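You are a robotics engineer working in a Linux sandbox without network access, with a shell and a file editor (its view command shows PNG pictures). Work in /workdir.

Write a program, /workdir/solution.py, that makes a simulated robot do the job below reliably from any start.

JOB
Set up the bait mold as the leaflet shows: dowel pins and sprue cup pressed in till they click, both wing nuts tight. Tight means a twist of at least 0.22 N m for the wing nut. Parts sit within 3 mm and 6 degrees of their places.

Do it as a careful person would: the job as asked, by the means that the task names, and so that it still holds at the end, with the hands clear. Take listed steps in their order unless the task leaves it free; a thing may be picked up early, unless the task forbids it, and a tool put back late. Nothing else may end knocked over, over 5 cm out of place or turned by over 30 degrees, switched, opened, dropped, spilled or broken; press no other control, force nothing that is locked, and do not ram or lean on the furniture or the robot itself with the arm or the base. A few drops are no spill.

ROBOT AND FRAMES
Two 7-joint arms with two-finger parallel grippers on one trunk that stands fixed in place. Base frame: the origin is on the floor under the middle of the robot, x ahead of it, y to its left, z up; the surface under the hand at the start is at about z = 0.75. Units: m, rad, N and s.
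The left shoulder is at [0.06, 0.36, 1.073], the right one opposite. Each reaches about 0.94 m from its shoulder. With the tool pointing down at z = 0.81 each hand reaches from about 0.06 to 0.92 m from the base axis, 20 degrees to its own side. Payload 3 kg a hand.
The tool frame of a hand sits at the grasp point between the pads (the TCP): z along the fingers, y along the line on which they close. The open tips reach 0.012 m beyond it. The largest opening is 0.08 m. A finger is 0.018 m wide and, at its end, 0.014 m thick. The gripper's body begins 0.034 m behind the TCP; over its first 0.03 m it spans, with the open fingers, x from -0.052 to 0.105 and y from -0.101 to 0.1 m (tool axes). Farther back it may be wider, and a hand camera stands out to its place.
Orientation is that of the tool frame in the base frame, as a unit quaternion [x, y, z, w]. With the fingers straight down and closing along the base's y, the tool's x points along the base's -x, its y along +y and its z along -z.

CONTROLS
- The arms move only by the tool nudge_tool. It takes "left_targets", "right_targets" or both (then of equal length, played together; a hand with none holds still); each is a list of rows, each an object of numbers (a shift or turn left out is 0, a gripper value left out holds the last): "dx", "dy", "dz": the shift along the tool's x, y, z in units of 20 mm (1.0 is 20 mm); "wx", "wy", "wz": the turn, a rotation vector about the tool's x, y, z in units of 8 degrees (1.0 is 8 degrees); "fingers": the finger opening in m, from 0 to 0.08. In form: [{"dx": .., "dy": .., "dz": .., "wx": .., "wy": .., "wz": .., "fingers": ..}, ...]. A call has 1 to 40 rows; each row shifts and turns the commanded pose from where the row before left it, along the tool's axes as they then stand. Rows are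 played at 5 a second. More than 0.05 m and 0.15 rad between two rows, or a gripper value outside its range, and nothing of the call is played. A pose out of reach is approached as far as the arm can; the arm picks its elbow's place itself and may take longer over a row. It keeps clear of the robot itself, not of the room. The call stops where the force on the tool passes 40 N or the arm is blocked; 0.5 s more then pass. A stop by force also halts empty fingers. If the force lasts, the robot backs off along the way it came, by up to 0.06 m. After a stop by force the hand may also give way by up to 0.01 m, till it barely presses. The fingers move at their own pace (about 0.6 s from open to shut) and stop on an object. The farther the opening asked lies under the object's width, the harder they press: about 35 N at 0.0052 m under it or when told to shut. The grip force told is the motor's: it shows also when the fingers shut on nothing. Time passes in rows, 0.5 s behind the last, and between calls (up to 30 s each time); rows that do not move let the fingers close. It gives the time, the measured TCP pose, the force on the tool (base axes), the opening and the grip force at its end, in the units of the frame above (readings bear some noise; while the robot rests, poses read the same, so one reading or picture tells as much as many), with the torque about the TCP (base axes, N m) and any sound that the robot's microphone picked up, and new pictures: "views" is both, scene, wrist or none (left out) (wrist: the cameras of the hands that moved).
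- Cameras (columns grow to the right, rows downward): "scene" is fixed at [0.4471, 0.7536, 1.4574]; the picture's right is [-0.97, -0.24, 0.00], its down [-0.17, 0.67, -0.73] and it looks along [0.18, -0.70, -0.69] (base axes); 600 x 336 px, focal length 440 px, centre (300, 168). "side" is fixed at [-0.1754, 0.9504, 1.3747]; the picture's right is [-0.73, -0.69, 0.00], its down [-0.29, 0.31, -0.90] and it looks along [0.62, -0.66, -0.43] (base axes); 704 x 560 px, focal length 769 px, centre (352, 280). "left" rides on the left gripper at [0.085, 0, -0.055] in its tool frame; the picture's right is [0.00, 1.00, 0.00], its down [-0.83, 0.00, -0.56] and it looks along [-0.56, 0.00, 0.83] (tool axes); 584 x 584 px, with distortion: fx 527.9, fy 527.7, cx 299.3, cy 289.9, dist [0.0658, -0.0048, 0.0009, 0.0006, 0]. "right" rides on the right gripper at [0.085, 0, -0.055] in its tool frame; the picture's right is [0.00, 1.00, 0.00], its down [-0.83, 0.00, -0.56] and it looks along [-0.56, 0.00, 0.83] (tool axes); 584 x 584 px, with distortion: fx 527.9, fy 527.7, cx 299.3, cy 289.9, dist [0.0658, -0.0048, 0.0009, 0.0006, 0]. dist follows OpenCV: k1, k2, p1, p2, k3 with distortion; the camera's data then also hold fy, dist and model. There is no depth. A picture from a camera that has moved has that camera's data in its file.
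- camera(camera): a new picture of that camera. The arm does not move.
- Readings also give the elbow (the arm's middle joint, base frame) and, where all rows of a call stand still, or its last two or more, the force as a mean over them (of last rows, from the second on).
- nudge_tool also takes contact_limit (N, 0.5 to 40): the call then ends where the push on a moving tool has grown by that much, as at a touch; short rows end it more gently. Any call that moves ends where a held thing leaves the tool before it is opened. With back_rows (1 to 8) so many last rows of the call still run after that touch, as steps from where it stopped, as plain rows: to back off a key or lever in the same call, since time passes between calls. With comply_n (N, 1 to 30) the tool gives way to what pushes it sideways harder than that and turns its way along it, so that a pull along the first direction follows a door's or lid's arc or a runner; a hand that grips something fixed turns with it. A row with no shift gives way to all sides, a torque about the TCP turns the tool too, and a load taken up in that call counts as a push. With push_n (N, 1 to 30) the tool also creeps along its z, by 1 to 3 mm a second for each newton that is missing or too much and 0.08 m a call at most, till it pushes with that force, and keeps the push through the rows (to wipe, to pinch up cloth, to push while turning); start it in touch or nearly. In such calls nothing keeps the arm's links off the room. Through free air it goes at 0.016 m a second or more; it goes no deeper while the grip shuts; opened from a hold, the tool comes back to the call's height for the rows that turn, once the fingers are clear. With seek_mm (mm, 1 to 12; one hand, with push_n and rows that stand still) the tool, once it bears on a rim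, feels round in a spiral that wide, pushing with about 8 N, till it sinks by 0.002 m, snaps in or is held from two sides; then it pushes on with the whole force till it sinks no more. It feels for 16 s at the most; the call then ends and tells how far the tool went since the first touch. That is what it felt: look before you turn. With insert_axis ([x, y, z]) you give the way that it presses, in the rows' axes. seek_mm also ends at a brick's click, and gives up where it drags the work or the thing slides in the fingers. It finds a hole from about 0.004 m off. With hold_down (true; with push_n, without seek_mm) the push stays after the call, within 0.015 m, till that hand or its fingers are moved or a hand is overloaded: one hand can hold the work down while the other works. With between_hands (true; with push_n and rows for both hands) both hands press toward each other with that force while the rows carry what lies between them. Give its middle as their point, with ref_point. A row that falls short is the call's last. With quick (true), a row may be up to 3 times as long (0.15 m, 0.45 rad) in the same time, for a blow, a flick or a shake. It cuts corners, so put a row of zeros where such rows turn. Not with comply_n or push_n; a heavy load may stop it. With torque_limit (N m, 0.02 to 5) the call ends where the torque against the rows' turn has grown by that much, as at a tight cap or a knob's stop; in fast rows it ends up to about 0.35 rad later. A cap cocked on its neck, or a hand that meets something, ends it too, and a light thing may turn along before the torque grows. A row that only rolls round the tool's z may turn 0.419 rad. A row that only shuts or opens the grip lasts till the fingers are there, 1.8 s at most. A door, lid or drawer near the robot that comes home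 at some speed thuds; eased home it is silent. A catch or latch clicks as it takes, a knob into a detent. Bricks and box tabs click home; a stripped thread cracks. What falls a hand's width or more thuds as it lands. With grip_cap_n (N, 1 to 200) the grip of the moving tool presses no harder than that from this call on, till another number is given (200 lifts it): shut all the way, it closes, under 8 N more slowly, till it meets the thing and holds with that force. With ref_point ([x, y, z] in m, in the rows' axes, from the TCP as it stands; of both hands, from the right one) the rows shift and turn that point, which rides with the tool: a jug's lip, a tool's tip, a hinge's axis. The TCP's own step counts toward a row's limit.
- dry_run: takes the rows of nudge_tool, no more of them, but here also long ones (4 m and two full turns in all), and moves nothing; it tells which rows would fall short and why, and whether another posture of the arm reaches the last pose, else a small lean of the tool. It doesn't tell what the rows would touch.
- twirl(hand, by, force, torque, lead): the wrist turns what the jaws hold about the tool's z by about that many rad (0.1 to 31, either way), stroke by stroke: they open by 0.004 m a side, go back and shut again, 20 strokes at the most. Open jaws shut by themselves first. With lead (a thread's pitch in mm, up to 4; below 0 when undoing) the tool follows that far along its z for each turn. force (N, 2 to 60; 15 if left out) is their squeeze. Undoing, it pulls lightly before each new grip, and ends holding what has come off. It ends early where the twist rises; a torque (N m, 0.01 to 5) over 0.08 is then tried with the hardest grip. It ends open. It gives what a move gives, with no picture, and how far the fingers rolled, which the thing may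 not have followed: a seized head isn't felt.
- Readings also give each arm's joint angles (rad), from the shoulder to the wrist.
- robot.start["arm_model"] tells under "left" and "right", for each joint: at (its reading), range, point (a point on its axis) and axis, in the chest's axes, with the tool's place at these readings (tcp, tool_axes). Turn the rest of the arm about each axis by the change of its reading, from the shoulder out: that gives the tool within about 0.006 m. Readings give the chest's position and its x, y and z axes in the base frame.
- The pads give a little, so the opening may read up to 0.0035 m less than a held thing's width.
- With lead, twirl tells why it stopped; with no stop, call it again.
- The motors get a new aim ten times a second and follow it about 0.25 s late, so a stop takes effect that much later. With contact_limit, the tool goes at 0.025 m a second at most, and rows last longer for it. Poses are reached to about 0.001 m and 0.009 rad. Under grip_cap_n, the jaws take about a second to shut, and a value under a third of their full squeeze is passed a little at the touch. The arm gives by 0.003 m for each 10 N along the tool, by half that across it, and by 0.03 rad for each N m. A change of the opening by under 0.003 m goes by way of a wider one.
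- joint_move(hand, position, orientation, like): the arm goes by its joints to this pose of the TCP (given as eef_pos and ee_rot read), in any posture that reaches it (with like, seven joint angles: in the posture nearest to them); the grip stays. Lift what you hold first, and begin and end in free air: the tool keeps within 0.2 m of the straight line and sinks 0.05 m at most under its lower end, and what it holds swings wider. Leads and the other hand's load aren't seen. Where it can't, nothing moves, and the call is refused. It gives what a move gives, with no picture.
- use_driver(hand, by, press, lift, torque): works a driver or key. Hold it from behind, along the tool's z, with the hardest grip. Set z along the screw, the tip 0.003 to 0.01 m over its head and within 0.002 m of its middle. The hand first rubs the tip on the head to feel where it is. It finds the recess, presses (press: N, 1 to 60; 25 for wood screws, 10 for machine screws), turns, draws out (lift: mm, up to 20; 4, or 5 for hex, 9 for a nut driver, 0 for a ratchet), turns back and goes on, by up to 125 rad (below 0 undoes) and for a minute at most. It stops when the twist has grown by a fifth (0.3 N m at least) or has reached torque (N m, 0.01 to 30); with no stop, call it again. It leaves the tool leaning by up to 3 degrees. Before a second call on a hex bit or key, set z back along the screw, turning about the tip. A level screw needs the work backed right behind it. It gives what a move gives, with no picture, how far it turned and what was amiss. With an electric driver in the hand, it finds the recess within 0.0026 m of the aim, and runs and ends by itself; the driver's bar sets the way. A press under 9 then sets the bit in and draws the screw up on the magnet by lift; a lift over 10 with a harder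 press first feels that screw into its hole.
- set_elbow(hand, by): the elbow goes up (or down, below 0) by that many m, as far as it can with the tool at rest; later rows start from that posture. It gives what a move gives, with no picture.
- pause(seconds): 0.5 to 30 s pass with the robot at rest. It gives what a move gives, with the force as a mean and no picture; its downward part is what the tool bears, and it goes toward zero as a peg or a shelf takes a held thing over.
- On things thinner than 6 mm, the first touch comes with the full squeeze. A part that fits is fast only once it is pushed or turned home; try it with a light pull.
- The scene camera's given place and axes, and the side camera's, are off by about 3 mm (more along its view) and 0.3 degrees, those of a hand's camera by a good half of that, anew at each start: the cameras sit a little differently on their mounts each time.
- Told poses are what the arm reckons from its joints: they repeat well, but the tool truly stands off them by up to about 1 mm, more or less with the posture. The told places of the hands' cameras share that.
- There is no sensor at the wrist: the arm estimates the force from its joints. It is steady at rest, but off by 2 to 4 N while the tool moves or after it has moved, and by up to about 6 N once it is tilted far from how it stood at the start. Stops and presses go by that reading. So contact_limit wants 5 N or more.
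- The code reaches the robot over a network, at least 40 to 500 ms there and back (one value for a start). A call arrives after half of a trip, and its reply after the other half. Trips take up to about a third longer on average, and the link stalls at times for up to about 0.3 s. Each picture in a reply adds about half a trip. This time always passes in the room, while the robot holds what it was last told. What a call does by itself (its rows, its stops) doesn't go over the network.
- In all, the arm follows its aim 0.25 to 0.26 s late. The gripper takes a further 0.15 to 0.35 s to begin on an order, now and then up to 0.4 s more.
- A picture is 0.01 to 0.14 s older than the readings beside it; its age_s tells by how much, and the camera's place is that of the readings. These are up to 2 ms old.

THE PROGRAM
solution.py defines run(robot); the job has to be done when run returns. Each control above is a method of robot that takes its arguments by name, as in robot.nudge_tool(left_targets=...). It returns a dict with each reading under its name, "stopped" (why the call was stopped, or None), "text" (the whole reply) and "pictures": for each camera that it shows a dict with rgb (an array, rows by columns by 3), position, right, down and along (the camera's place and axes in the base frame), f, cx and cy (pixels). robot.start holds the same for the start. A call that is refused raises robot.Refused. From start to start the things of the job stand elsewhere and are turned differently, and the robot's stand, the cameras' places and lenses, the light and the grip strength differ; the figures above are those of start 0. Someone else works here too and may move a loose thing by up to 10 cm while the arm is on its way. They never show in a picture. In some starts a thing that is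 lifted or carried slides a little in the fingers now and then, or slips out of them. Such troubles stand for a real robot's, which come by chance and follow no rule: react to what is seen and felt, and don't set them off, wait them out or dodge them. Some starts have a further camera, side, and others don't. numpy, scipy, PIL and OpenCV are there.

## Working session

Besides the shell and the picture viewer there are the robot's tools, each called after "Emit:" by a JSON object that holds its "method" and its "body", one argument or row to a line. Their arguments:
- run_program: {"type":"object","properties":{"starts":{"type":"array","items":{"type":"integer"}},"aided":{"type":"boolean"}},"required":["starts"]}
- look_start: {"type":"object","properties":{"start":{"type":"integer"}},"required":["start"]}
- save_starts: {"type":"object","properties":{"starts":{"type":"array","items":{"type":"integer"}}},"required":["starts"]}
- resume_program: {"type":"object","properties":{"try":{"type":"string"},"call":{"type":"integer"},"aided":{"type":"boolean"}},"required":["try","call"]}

Start 0 reads:
clock: 0.0
left_eef_pos: [0.4075, 0.3453, 1.0893]
left_ee_rot: [0.0, 1.0, 0.004, -0.001]
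left_force: [0.0, 0.0, 0.0]
left_torque: [0.0, 0.0, 0.0]
left_finger_gap: 0.08
left_finger_force: 0.0
left_joint angles: [0.04, -0.648, 0.005, 2.63, -0.003, 1.161, 0.045]
left_elbow: [-0.0639, 0.3652, 1.3748]
right_eef_pos: [0.6732, -0.0401, 1.0177]
right_ee_rot: [0.0, 1.0, 0.0, 0.0]
right_force: [0.0, 0.0, 0.0]
right_torque: [0.0, 0.0, 0.0]
right_finger_gap: 0.08
right_finger_force: 0.2
right_joint angles: [0.41, 0.489, 0.087, 1.522, -0.045, 1.133, 0.508]
right_elbow: [0.26, -0.2649, 1.3129]
chest position: [-0.0, 0.0001, 1.073]
chest axes: [[1.0, 0.0, 0.0], [0.0, 1.0, 0.0], [0.0, 0.0, 1.0]]
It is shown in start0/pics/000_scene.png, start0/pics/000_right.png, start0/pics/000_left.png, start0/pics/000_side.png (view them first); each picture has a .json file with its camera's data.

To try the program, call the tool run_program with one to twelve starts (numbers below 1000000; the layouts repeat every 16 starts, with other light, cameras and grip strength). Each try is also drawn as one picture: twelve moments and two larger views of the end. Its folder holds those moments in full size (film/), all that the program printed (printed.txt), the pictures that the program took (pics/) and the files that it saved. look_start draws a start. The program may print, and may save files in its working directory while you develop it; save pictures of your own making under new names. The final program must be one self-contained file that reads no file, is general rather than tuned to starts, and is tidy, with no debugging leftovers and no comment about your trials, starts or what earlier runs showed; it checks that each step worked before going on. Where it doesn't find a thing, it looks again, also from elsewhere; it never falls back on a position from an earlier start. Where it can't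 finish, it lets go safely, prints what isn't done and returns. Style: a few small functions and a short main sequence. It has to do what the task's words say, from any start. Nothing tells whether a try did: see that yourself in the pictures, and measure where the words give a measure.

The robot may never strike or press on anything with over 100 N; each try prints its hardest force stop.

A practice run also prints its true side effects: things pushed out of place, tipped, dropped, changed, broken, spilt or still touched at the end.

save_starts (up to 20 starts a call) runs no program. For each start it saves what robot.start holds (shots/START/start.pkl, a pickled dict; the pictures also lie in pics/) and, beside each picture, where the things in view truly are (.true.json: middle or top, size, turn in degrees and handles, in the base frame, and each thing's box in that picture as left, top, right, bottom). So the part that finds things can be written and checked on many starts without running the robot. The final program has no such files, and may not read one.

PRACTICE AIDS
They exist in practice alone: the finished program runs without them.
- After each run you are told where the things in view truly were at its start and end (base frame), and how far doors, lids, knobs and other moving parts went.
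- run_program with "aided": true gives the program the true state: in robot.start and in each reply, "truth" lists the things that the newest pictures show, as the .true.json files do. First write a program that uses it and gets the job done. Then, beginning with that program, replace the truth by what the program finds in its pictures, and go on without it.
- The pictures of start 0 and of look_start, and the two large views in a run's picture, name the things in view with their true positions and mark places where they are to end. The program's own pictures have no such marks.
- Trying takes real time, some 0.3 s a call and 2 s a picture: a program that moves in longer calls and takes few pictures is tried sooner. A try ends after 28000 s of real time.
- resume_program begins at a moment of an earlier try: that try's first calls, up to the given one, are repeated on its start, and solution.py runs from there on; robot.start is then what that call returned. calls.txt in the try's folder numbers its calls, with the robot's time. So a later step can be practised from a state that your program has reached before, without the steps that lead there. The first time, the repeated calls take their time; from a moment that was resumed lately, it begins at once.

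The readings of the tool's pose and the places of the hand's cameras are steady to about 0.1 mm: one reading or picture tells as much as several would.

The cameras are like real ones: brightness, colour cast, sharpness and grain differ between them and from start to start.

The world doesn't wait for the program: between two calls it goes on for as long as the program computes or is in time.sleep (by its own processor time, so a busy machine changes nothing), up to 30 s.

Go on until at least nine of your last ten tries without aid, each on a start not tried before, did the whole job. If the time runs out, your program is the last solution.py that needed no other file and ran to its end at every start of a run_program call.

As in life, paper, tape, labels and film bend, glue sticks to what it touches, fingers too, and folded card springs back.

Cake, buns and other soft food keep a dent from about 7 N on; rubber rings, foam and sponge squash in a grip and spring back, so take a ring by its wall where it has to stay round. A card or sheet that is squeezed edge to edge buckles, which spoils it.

```bash
cd /workdir; ls -laR . | head -50; cat start0/pics/*.json
```

```text
.:
total 16
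drwxr-xr-x  4 agent agent 4096 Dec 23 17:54 .
drwxr-xr-x 22 root  root  4096 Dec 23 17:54 ..
drwxr-xr-x  2 agent agent 4096 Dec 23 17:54 pics
drwxr-xr-x  3 agent agent 4096 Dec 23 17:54 start0

./pics:
total 8
drwxr-xr-x 2 agent agent 4096 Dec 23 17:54 .
drwxr-xr-x 4 agent agent 4096 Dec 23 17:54 ..

./start0:
total 12
drwxr-xr-x 3 agent agent 4096 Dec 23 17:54 .
drwxr-xr-x 4 agent agent 4096 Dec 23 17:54 ..
drwxr-xr-x 2 agent agent 4096 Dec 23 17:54 pics

./start0/pics:
total 1632
drwxr-xr-x 2 agent agent   4096 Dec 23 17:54 .
drwxr-xr-x 3 agent agent   4096 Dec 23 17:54 ..
-rw-r--r-- 1 agent agent    272 Jan  1  1970 000_left.json
-rw-r--r-- 1 agent agent 357524 Jan  1  1970 000_left.png
-rw-r--r-- 1 agent agent    275 Jan  1  1970 000_right.json
-rw-r--r-- 1 agent agent 429499 Jan  1  1970 000_right.png
-rw-r--r-- 1 agent agent    199 Jan  1  1970 000_scene.json
-rw-r--r-- 1 agent agent 296684 Jan  1  1970 000_scene.png
-rw-r--r-- 1 agent agent    196 Jan  1  1970 000_side.json
-rw-r--r-- 1 agent agent 553866 Jan  1  1970 000_side.png
{"position": [0.3233, 0.3459, 1.1445], "right": [-0.0002, 1.0, 0.0051], "down": [0.8272, -0.0028, 0.562], "along": [0.562, 0.0043, -0.8271], "f": 527.9, "cx": 299.3, "cy": 289.9, "fy": 527.7, "dist": [0.0658, -0.0048, 0.0009, 0.0006, 0], "model": "radial", "age_s": 0.024}{"position": [0.5877, -0.0399, 1.0726], "right": [-0.0002, 1.0, -0.0014], "down": [0.8264, 0.0009, 0.5631], "along": [0.5631, -0.001, -0.8264], "f": 527.9, "cx": 299.3, "cy": 289.9, "fy": 527.7, "dist": [0.0658, -0.0048, 0.0009, 0.0006, 0], "model": "radial", "age_s": 0.027}{"position": [0.4471, 0.7536, 1.4574], "right": [-0.9696, -0.2446, 0.0], "down": [-0.1684, 0.6676, -0.7252], "along": [0.1774, -0.7032, -0.6885], "f": 440.3, "cx": 300.0, "cy": 168.0, "age_s": 0.032}{"position":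 [-0.1754, 0.9504, 1.3747], "right": [-0.7267, -0.6869, 0.0], "down": [-0.2936, 0.3106, -0.904], "along": [0.621, -0.657, -0.4274], "f": 769.3, "cx": 352.0, "cy": 280.0, "age_s": 0.02}
```

View /workdir/start0/pics/000_scene.png

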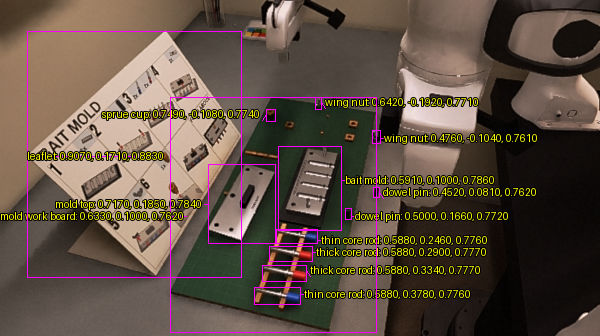

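View /workdir/start0/pics/000_right.png

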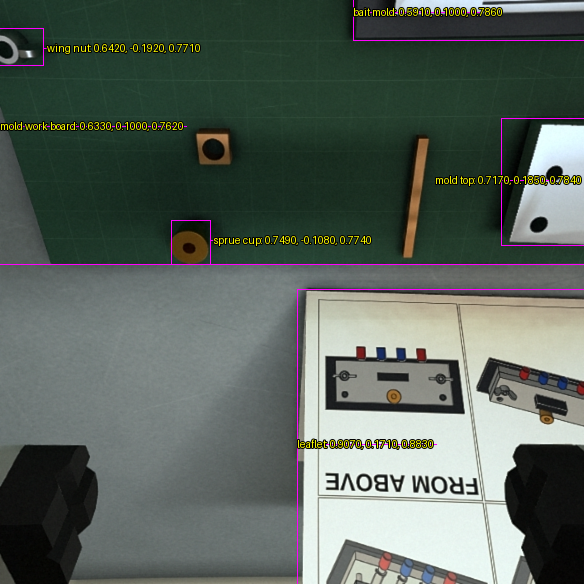

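View /workdir/start0/pics/000_left.png

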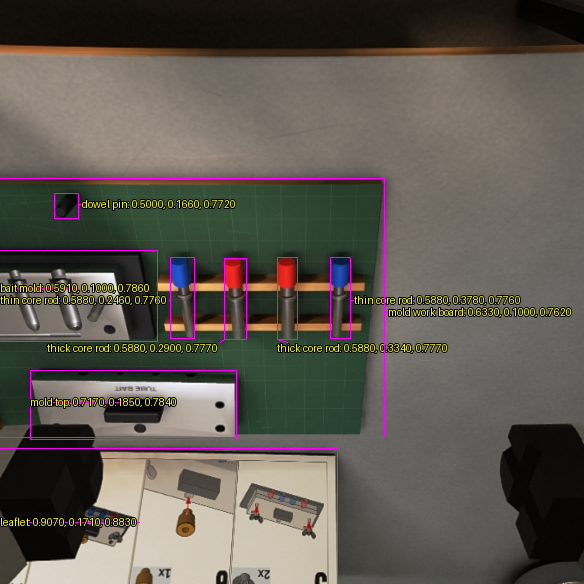

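View /workdir/start0/pics/000_side.png

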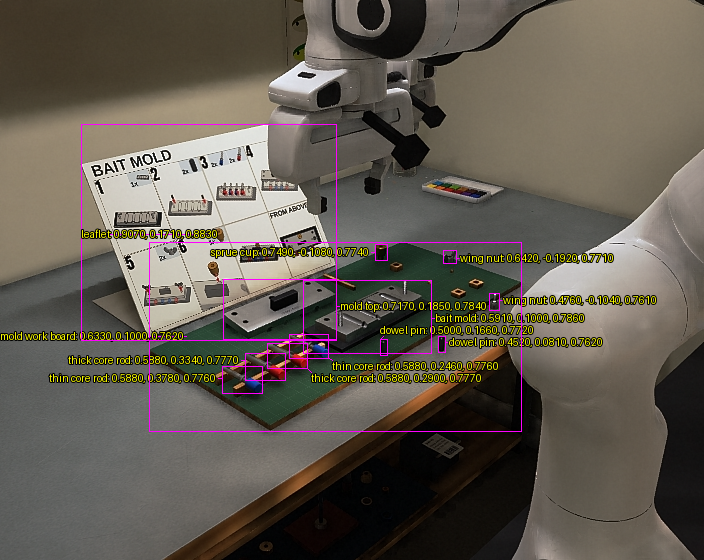

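Emit:
{"method": "save_starts", "body": {
  "starts": [0,1,2,3,4,5,6,7,8,9,10,11,12,13,14,15]
}}

```text
shots/0: start.pkl, pics/000_scene.true.json, pics/000_right.true.json, pics/000_left.true.json, pics/000_side.true.json
shots/1: start.pkl, pics/000_scene.true.json, pics/000_right.true.json, pics/000_left.true.json, pics/000_side.true.json
shots/2: start.pkl, pics/000_scene.true.json, pics/000_right.true.json, pics/000_left.true.json, pics/000_side.true.json
shots/3: start.pkl, pics/000_scene.true.json, pics/000_right.true.json, pics/000_left.true.json, pics/000_side.true.json
shots/4: start.pkl, pics/000_scene.true.json, pics/000_right.true.json, pics/000_left.true.json, pics/000_side.true.json
shots/5: start.pkl, pics/000_scene.true.json, pics/000_right.true.json, pics/000_left.true.json, pics/000_side.true.json
shots/6: start.pkl, pics/000_scene.true.json, pics/000_right.true.json, pics/000_left.true.json, pics/000_side.true.json
shots/7: start.pkl, pics/000_scene.true.json, pics/000_right.true.json, pics/000_left.true.json, pics/000_side.true.json
shots/8: start.pkl, pics/000_scene.true.json, pics/000_right.true.json, pics/000_left.true.json, pics/000_side.true.json
shots/9: start.pkl, pics/000_scene.true.json, pics/000_right.true.json, pics/000_left.true.json, pics/000_side.true.json
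shots/10: start.pkl, pics/000_scene.true.json, pics/000_right.true.json, pics/000_left.true.json, pics/000_side.true.json
shots/11: start.pkl, pics/000_scene.true.json, pics/000_right.true.json, pics/000_left.true.json, pics/000_side.true.json
shots/12: start.pkl, pics/000_scene.true.json, pics/000_right.true.json, pics/000_left.true.json, pics/000_side.true.json
shots/13: start.pkl, pics/000_scene.true.json, pics/000_right.true.json, pics/000_left.true.json, pics/000_side.true.json
shots/14: start.pkl, pics/000_scene.true.json, pics/000_right.true.json, pics/000_left.true.json, pics/000_side.true.json
shots/15: start.pkl, pics/000_scene.true.json, pics/000_right.true.json, pics/000_left.true.json, pics/000_side.true.json
```

```bash
cd /workdir; ls -R shots | head -40; nproc; free -g; python3 -c "import cv2, scipy, numpy; print(cv2.__version__, scipy.__version__, numpy.__version__)"; python3 --version; pip list 2>/dev/null
```

```text
shots:
0
1
10
11
12
13
14
15
2
3
4
5
6
7
8
9

shots/0:
pics
start.pkl

shots/0/pics:
000_left.json
000_left.png
000_left.true.json
000_right.json
000_right.png
000_right.true.json
000_scene.json
000_scene.png
000_scene.true.json
000_side.json
000_side.png
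000_side.true.json

shots/1:
pics
start.pkl

2
               total        used        free      shared  buff/cache   available
Mem:               3           0           3           0           0           3
Swap:              0           0           0
4.12.0 1.16.1 2.3.5
Python 3.13.15
```

```bash
cd /workdir; cat shots/0/pics/000_scene.true.json; echo; python3 -c "
import pickle
d=pickle.load(open('shots/0/start.pkl','rb'))
for k,v in d.items():
    if k=='pictures':
        for c,p in v.items(): print(c,{a:(b.shape if hasattr(b,'shape') and b.ndim>1 else b) for a,b in p.items()})
    else: print(k,':',v)
"
```

```text
{"time_s": 0.0, "things": [{"name": "thick core rod", "centre": [0.588, 0.334, 0.777], "size": [0.016, 0.08, 0.016], "yaw": -90.0, "tilt": 0, "foot_top_z": [0.769, 0.786], "box": [262, 265, 306, 281]}, {"name": "thin core rod", "centre": [0.588, 0.378, 0.776], "size": [0.014, 0.08, 0.014], "yaw": -90.0, "tilt": 0, "foot_top_z": [0.769, 0.783], "box": [254, 287, 300, 304]}, {"name": "thin core rod", "centre": [0.588, 0.246, 0.776], "size": [0.014, 0.08, 0.014], "yaw": -90.0, "tilt": 0, "foot_top_z": [0.769, 0.783], "box": [276, 229, 317, 243]}, {"name": "thick core rod", "centre": [0.588, 0.29, 0.777], "size": [0.016, 0.08, 0.016], "yaw": -90.0, "tilt": 0, "foot_top_z": [0.769, 0.786], "box": [269, 246, 312, 261]}, {"name": "mold top", "centre": [0.717, 0.185, 0.784], "size": [0.19, 0.07, 0.036], "yaw": -93.0, "tilt": 6, "foot_top_z": [0.76, 0.807], "box": [208, 164, 275, 243]}, {"name": "dowel pin", "centre": [0.452, 0.081, 0.762], "size": [0.01, 0.01, 0.025], "yaw": -112.0, "tilt": 0, "foot_top_z": [0.75, 0.775], "box": [373, 187, 379, 197]}, {"name": "dowel pin", "centre": [0.5, 0.166, 0.772], "size": [0.01, 0.01, 0.025], "yaw": 58.0, "tilt": 0, "foot_top_z":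 [0.76, 0.785], "box": [345, 208, 351, 219]}, {"name": "wing nut", "centre": [0.642, -0.192, 0.771], "size": [0.039, 0.017, 0.021], "yaw": 90.0, "tilt": 0, "foot_top_z": [0.76, 0.781], "box": [315, 97, 321, 109]}, {"name": "wing nut", "centre": [0.476, -0.104, 0.761], "size": [0.039, 0.017, 0.021], "yaw": 122.0, "tilt": 0, "foot_top_z": [0.75, 0.771], "box": [372, 130, 380, 143]}, {"name": "sprue cup", "centre": [0.749, -0.108, 0.774], "size": [0.023, 0.023, 0.028], "yaw": 132.0, "tilt": 0, "foot_top_z": [0.76, 0.788], "box": [266, 109, 275, 121]}, {"name": "bait mold", "centre": [0.591, 0.1, 0.786], "size": [0.224, 0.09, 0.052], "yaw": -90.0, "tilt": 0, "foot_top_z": [0.76, 0.812], "box": [278, 146, 341, 230]}, {"name": "mold work board", "centre": [0.633, 0.1, 0.762], "size": [0.62, 0.29, 0.025], "yaw": -90.0, "tilt": 0, "foot_top_z": [0.75, 0.775], "box": [170, 97, 376, 332]}, {"name": "leaflet", "centre": [0.907, 0.171, 0.883], "size": [0.42, 0.193, 0.265], "yaw": -92.0, "tilt": 0, "foot_top_z": [0.75, 1.015], "box": [27, 31, 241, 277]}]}
stopped : None
text : clock: 0.0
left_eef_pos: [0.4075, 0.3453, 1.0893]
left_ee_rot: [0.0, 1.0, 0.004, -0.001]
left_force: [0.0, 0.0, 0.0]
left_torque: [0.0, 0.0, 0.0]
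left_finger_gap: 0.08
left_finger_force: 0.0
left_joint angles: [0.04, -0.648, 0.005, 2.63, -0.003, 1.161, 0.045]
left_elbow: [-0.0639, 0.3652, 1.3748]
right_eef_pos: [0.6732, -0.0401, 1.0177]
right_ee_rot: [0.0, 1.0, 0.0, 0.0]
right_force: [0.0, 0.0, 0.0]
right_torque: [0.0, 0.0, 0.0]
right_finger_gap: 0.08
right_finger_force: 0.2
right_joint angles: [0.41, 0.489, 0.087, 1.522, -0.045, 1.133, 0.508]
right_elbow: [0.26, -0.2649, 1.3129]
chest position: [-0.0, 0.0001, 1.073]
chest axes: [[1.0, 0.0, 0.0], [0.0, 1.0, 0.0], [0.0, 0.0, 1.0]]
clock : 0.0
left_eef_pos : [0.4075, 0.3453, 1.0893]
left_ee_rot : [0.0, 1.0, 0.004, -0.001]
left_force : [0.0, 0.0, 0.0]
left_torque : [0.0, 0.0, 0.0]
left_finger_gap : 0.08
left_finger_force : 0.0
left_joint angles : [0.04, -0.648, 0.005, 2.63, -0.003, 1.161, 0.045]
left_elbow : [-0.0639, 0.3652, 1.3748]
right_eef_pos : [0.6732, -0.0401, 1.0177]
right_ee_rot : [0.0, 1.0, 0.0, 0.0]
right_force : [0.0, 0.0, 0.0]
right_torque : [0.0, 0.0, 0.0]
right_finger_gap : 0.08
right_finger_force : 0.2
right_joint angles : [0.41, 0.489, 0.087, 1.522, -0.045, 1.133, 0.508]
right_elbow : [0.26, -0.2649, 1.3129]
chest position : [-0.0, 0.0001, 1.073]
chest axes : [[1.0, 0.0, 0.0], [0.0, 1.0, 0.0], [0.0, 0.0, 1.0]]
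scene {'position': array([0.4471, 0.7536, 1.4574]), 'right': array([-0.9696, -0.2446,  0.    ]), 'down': array([-0.1684,  0.6676, -0.7252]), 'along': array([ 0.1774, -0.7032, -0.6885]), 'f': 440.3, 'cx': 300.0, 'cy': 168.0, 'age_s': 0.032, 'rgb': (336, 600, 3)}
right {'position': array([ 0.5877, -0.0399,  1.0726]), 'right': array([-2.0e-04,  1.0e+00, -1.4e-03]), 'down': array([0.8264, 0.0009, 0.5631]), 'along': array([ 0.5631, -0.001 , -0.8264]), 'f': 527.9, 'cx': 299.3, 'cy': 289.9, 'fy': 527.7, 'dist': array([ 0.0658, -0.0048,  0.0009,  0.0006,  0.    ]), 'model': 'radial', 'age_s': 0.027, 'rgb': (584, 584, 3)}
left {'position': array([0.3233, 0.3459, 1.1445]), 'right': array([-2.0e-04,  1.0e+00,  5.1e-03]), 'down': array([ 0.8272, -0.0028,  0.562 ]), 'along': array([ 0.562 ,  0.0043, -0.8271]), 'f': 527.9, 'cx': 299.3, 'cy': 289.9, 'fy': 527.7, 'dist': array([ 0.0658, -0.0048,  0.0009,  0.0006,  0.    ]), 'model': 'radial', 'age_s': 0.024, 'rgb': (584, 584, 3)}
side {'position': array([-0.1754,  0.9504,  1.3747]), 'right': array([-0.7267, -0.6869,  0.    ]), 'down': array([-0.2936,  0.3106, -0.904 ]), 'along': array([ 0.621 , -0.657 , -0.4274]), 'f': 769.3, 'cx': 352.0, 'cy': 280.0, 'age_s': 0.02, 'rgb': (560, 704, 3)}
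arm_model : {'left': {'at': [0.03997, -0.64664, 0.00506, 2.62986, -0.00332, 1.16064, 0.04503], 'range': [[-2.86234, 2.86234], [-1.72788, 1.72788], [-2.86234, 2.86234], [0.10472, 3.03687], [-2.86234, 2.86234], [-0.57596, 3.12414], [-3.64774, 2.07694]], 'point': [[0.06, 0.36, 0.0], [0.06, 0.36, 0.0], [-0.1303, 0.3676, 0.2522], [-0.0645, 0.3646, 0.3019], [0.32, 0.3479, 0.2236], [0.32, 0.3479, 0.2236], [0.4077, 0.3446, 0.1164]], 'axis': [[0.0, 0.0, -1.0], [0.04, 0.9992, 0.0], [0.6021, -0.0241, -0.7981], [0.044, 0.999, 0.003], [-0.9154, 0.0391, 0.4007], [0.0453, 0.999, 0.0061], [0.0018, -0.0062, 1.0]], 'slides': [False, False, False, False, False, False, False], 'tcp': [0.4076, 0.3452, 0.0164], 'tool_axes': [[-1.0, 0.0003, 0.0018], [0.0003, 1.0, 0.0062], [-0.0018, 0.0062, -1.0]]}, 'right': {'at': [0.4098, 0.48904, 0.08814, 1.52245, -0.04538, 1.13237, 0.50719], 'range': [[-2.86234, 2.86234], [-1.72788, 1.72788], [-2.86234, 2.86234], [0.10472, 3.03687], [-2.86234, 2.86234], [-0.57596, 3.12414], [-3.64774, 2.07694]], 'point': [[0.06, -0.36, 0.0], [0.06, -0.36, 0.0], [0.1962, -0.3008, 0.279], [0.2598, -0.2653, 0.2403], [0.5961, -0.0828, 0.1518], [0.5961, -0.0828, 0.1518], [0.673, -0.04, 0.0448]], 'axis': [[0.0, 0.0, 1.0], [-0.3984, 0.9172, 0.0], [0.4309, 0.1872, 0.8828], [-0.4681, 0.8827, 0.0413], [0.7914, 0.4396, -0.4248], [-0.4855, 0.8742, 0.0003], [-0.0004, 0.0001, -1.0]], 'slides': [False, False, False, False, False, False, False], 'tcp': [0.673, -0.04, -0.0552], 'tool_axes': [[-1.0, 0.0003, 0.0004], [0.0003, 1.0, 0.0001], [-0.0004, 0.0001, -1.0]]}}
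```

```bash
cd /workdir; mkdir -p v; python3 -c "
from PIL import Image
W=Image.new('RGB',(1800,336*3))
for i in range(9):
    W.paste(Image.open(f'shots/{i}/pics/000_scene.png'),((i%3)*600,(i//3)*336))
W.save('v/a.png')
W=Image.new('RGB',(1800,336*3))
for i in range(7):
    W.paste(Image.open(f'shots/{i+9}/pics/000_scene.png'),((i%3)*600,(i//3)*336))
W.save('v/b.png')
"
```

```text
(no output)
```

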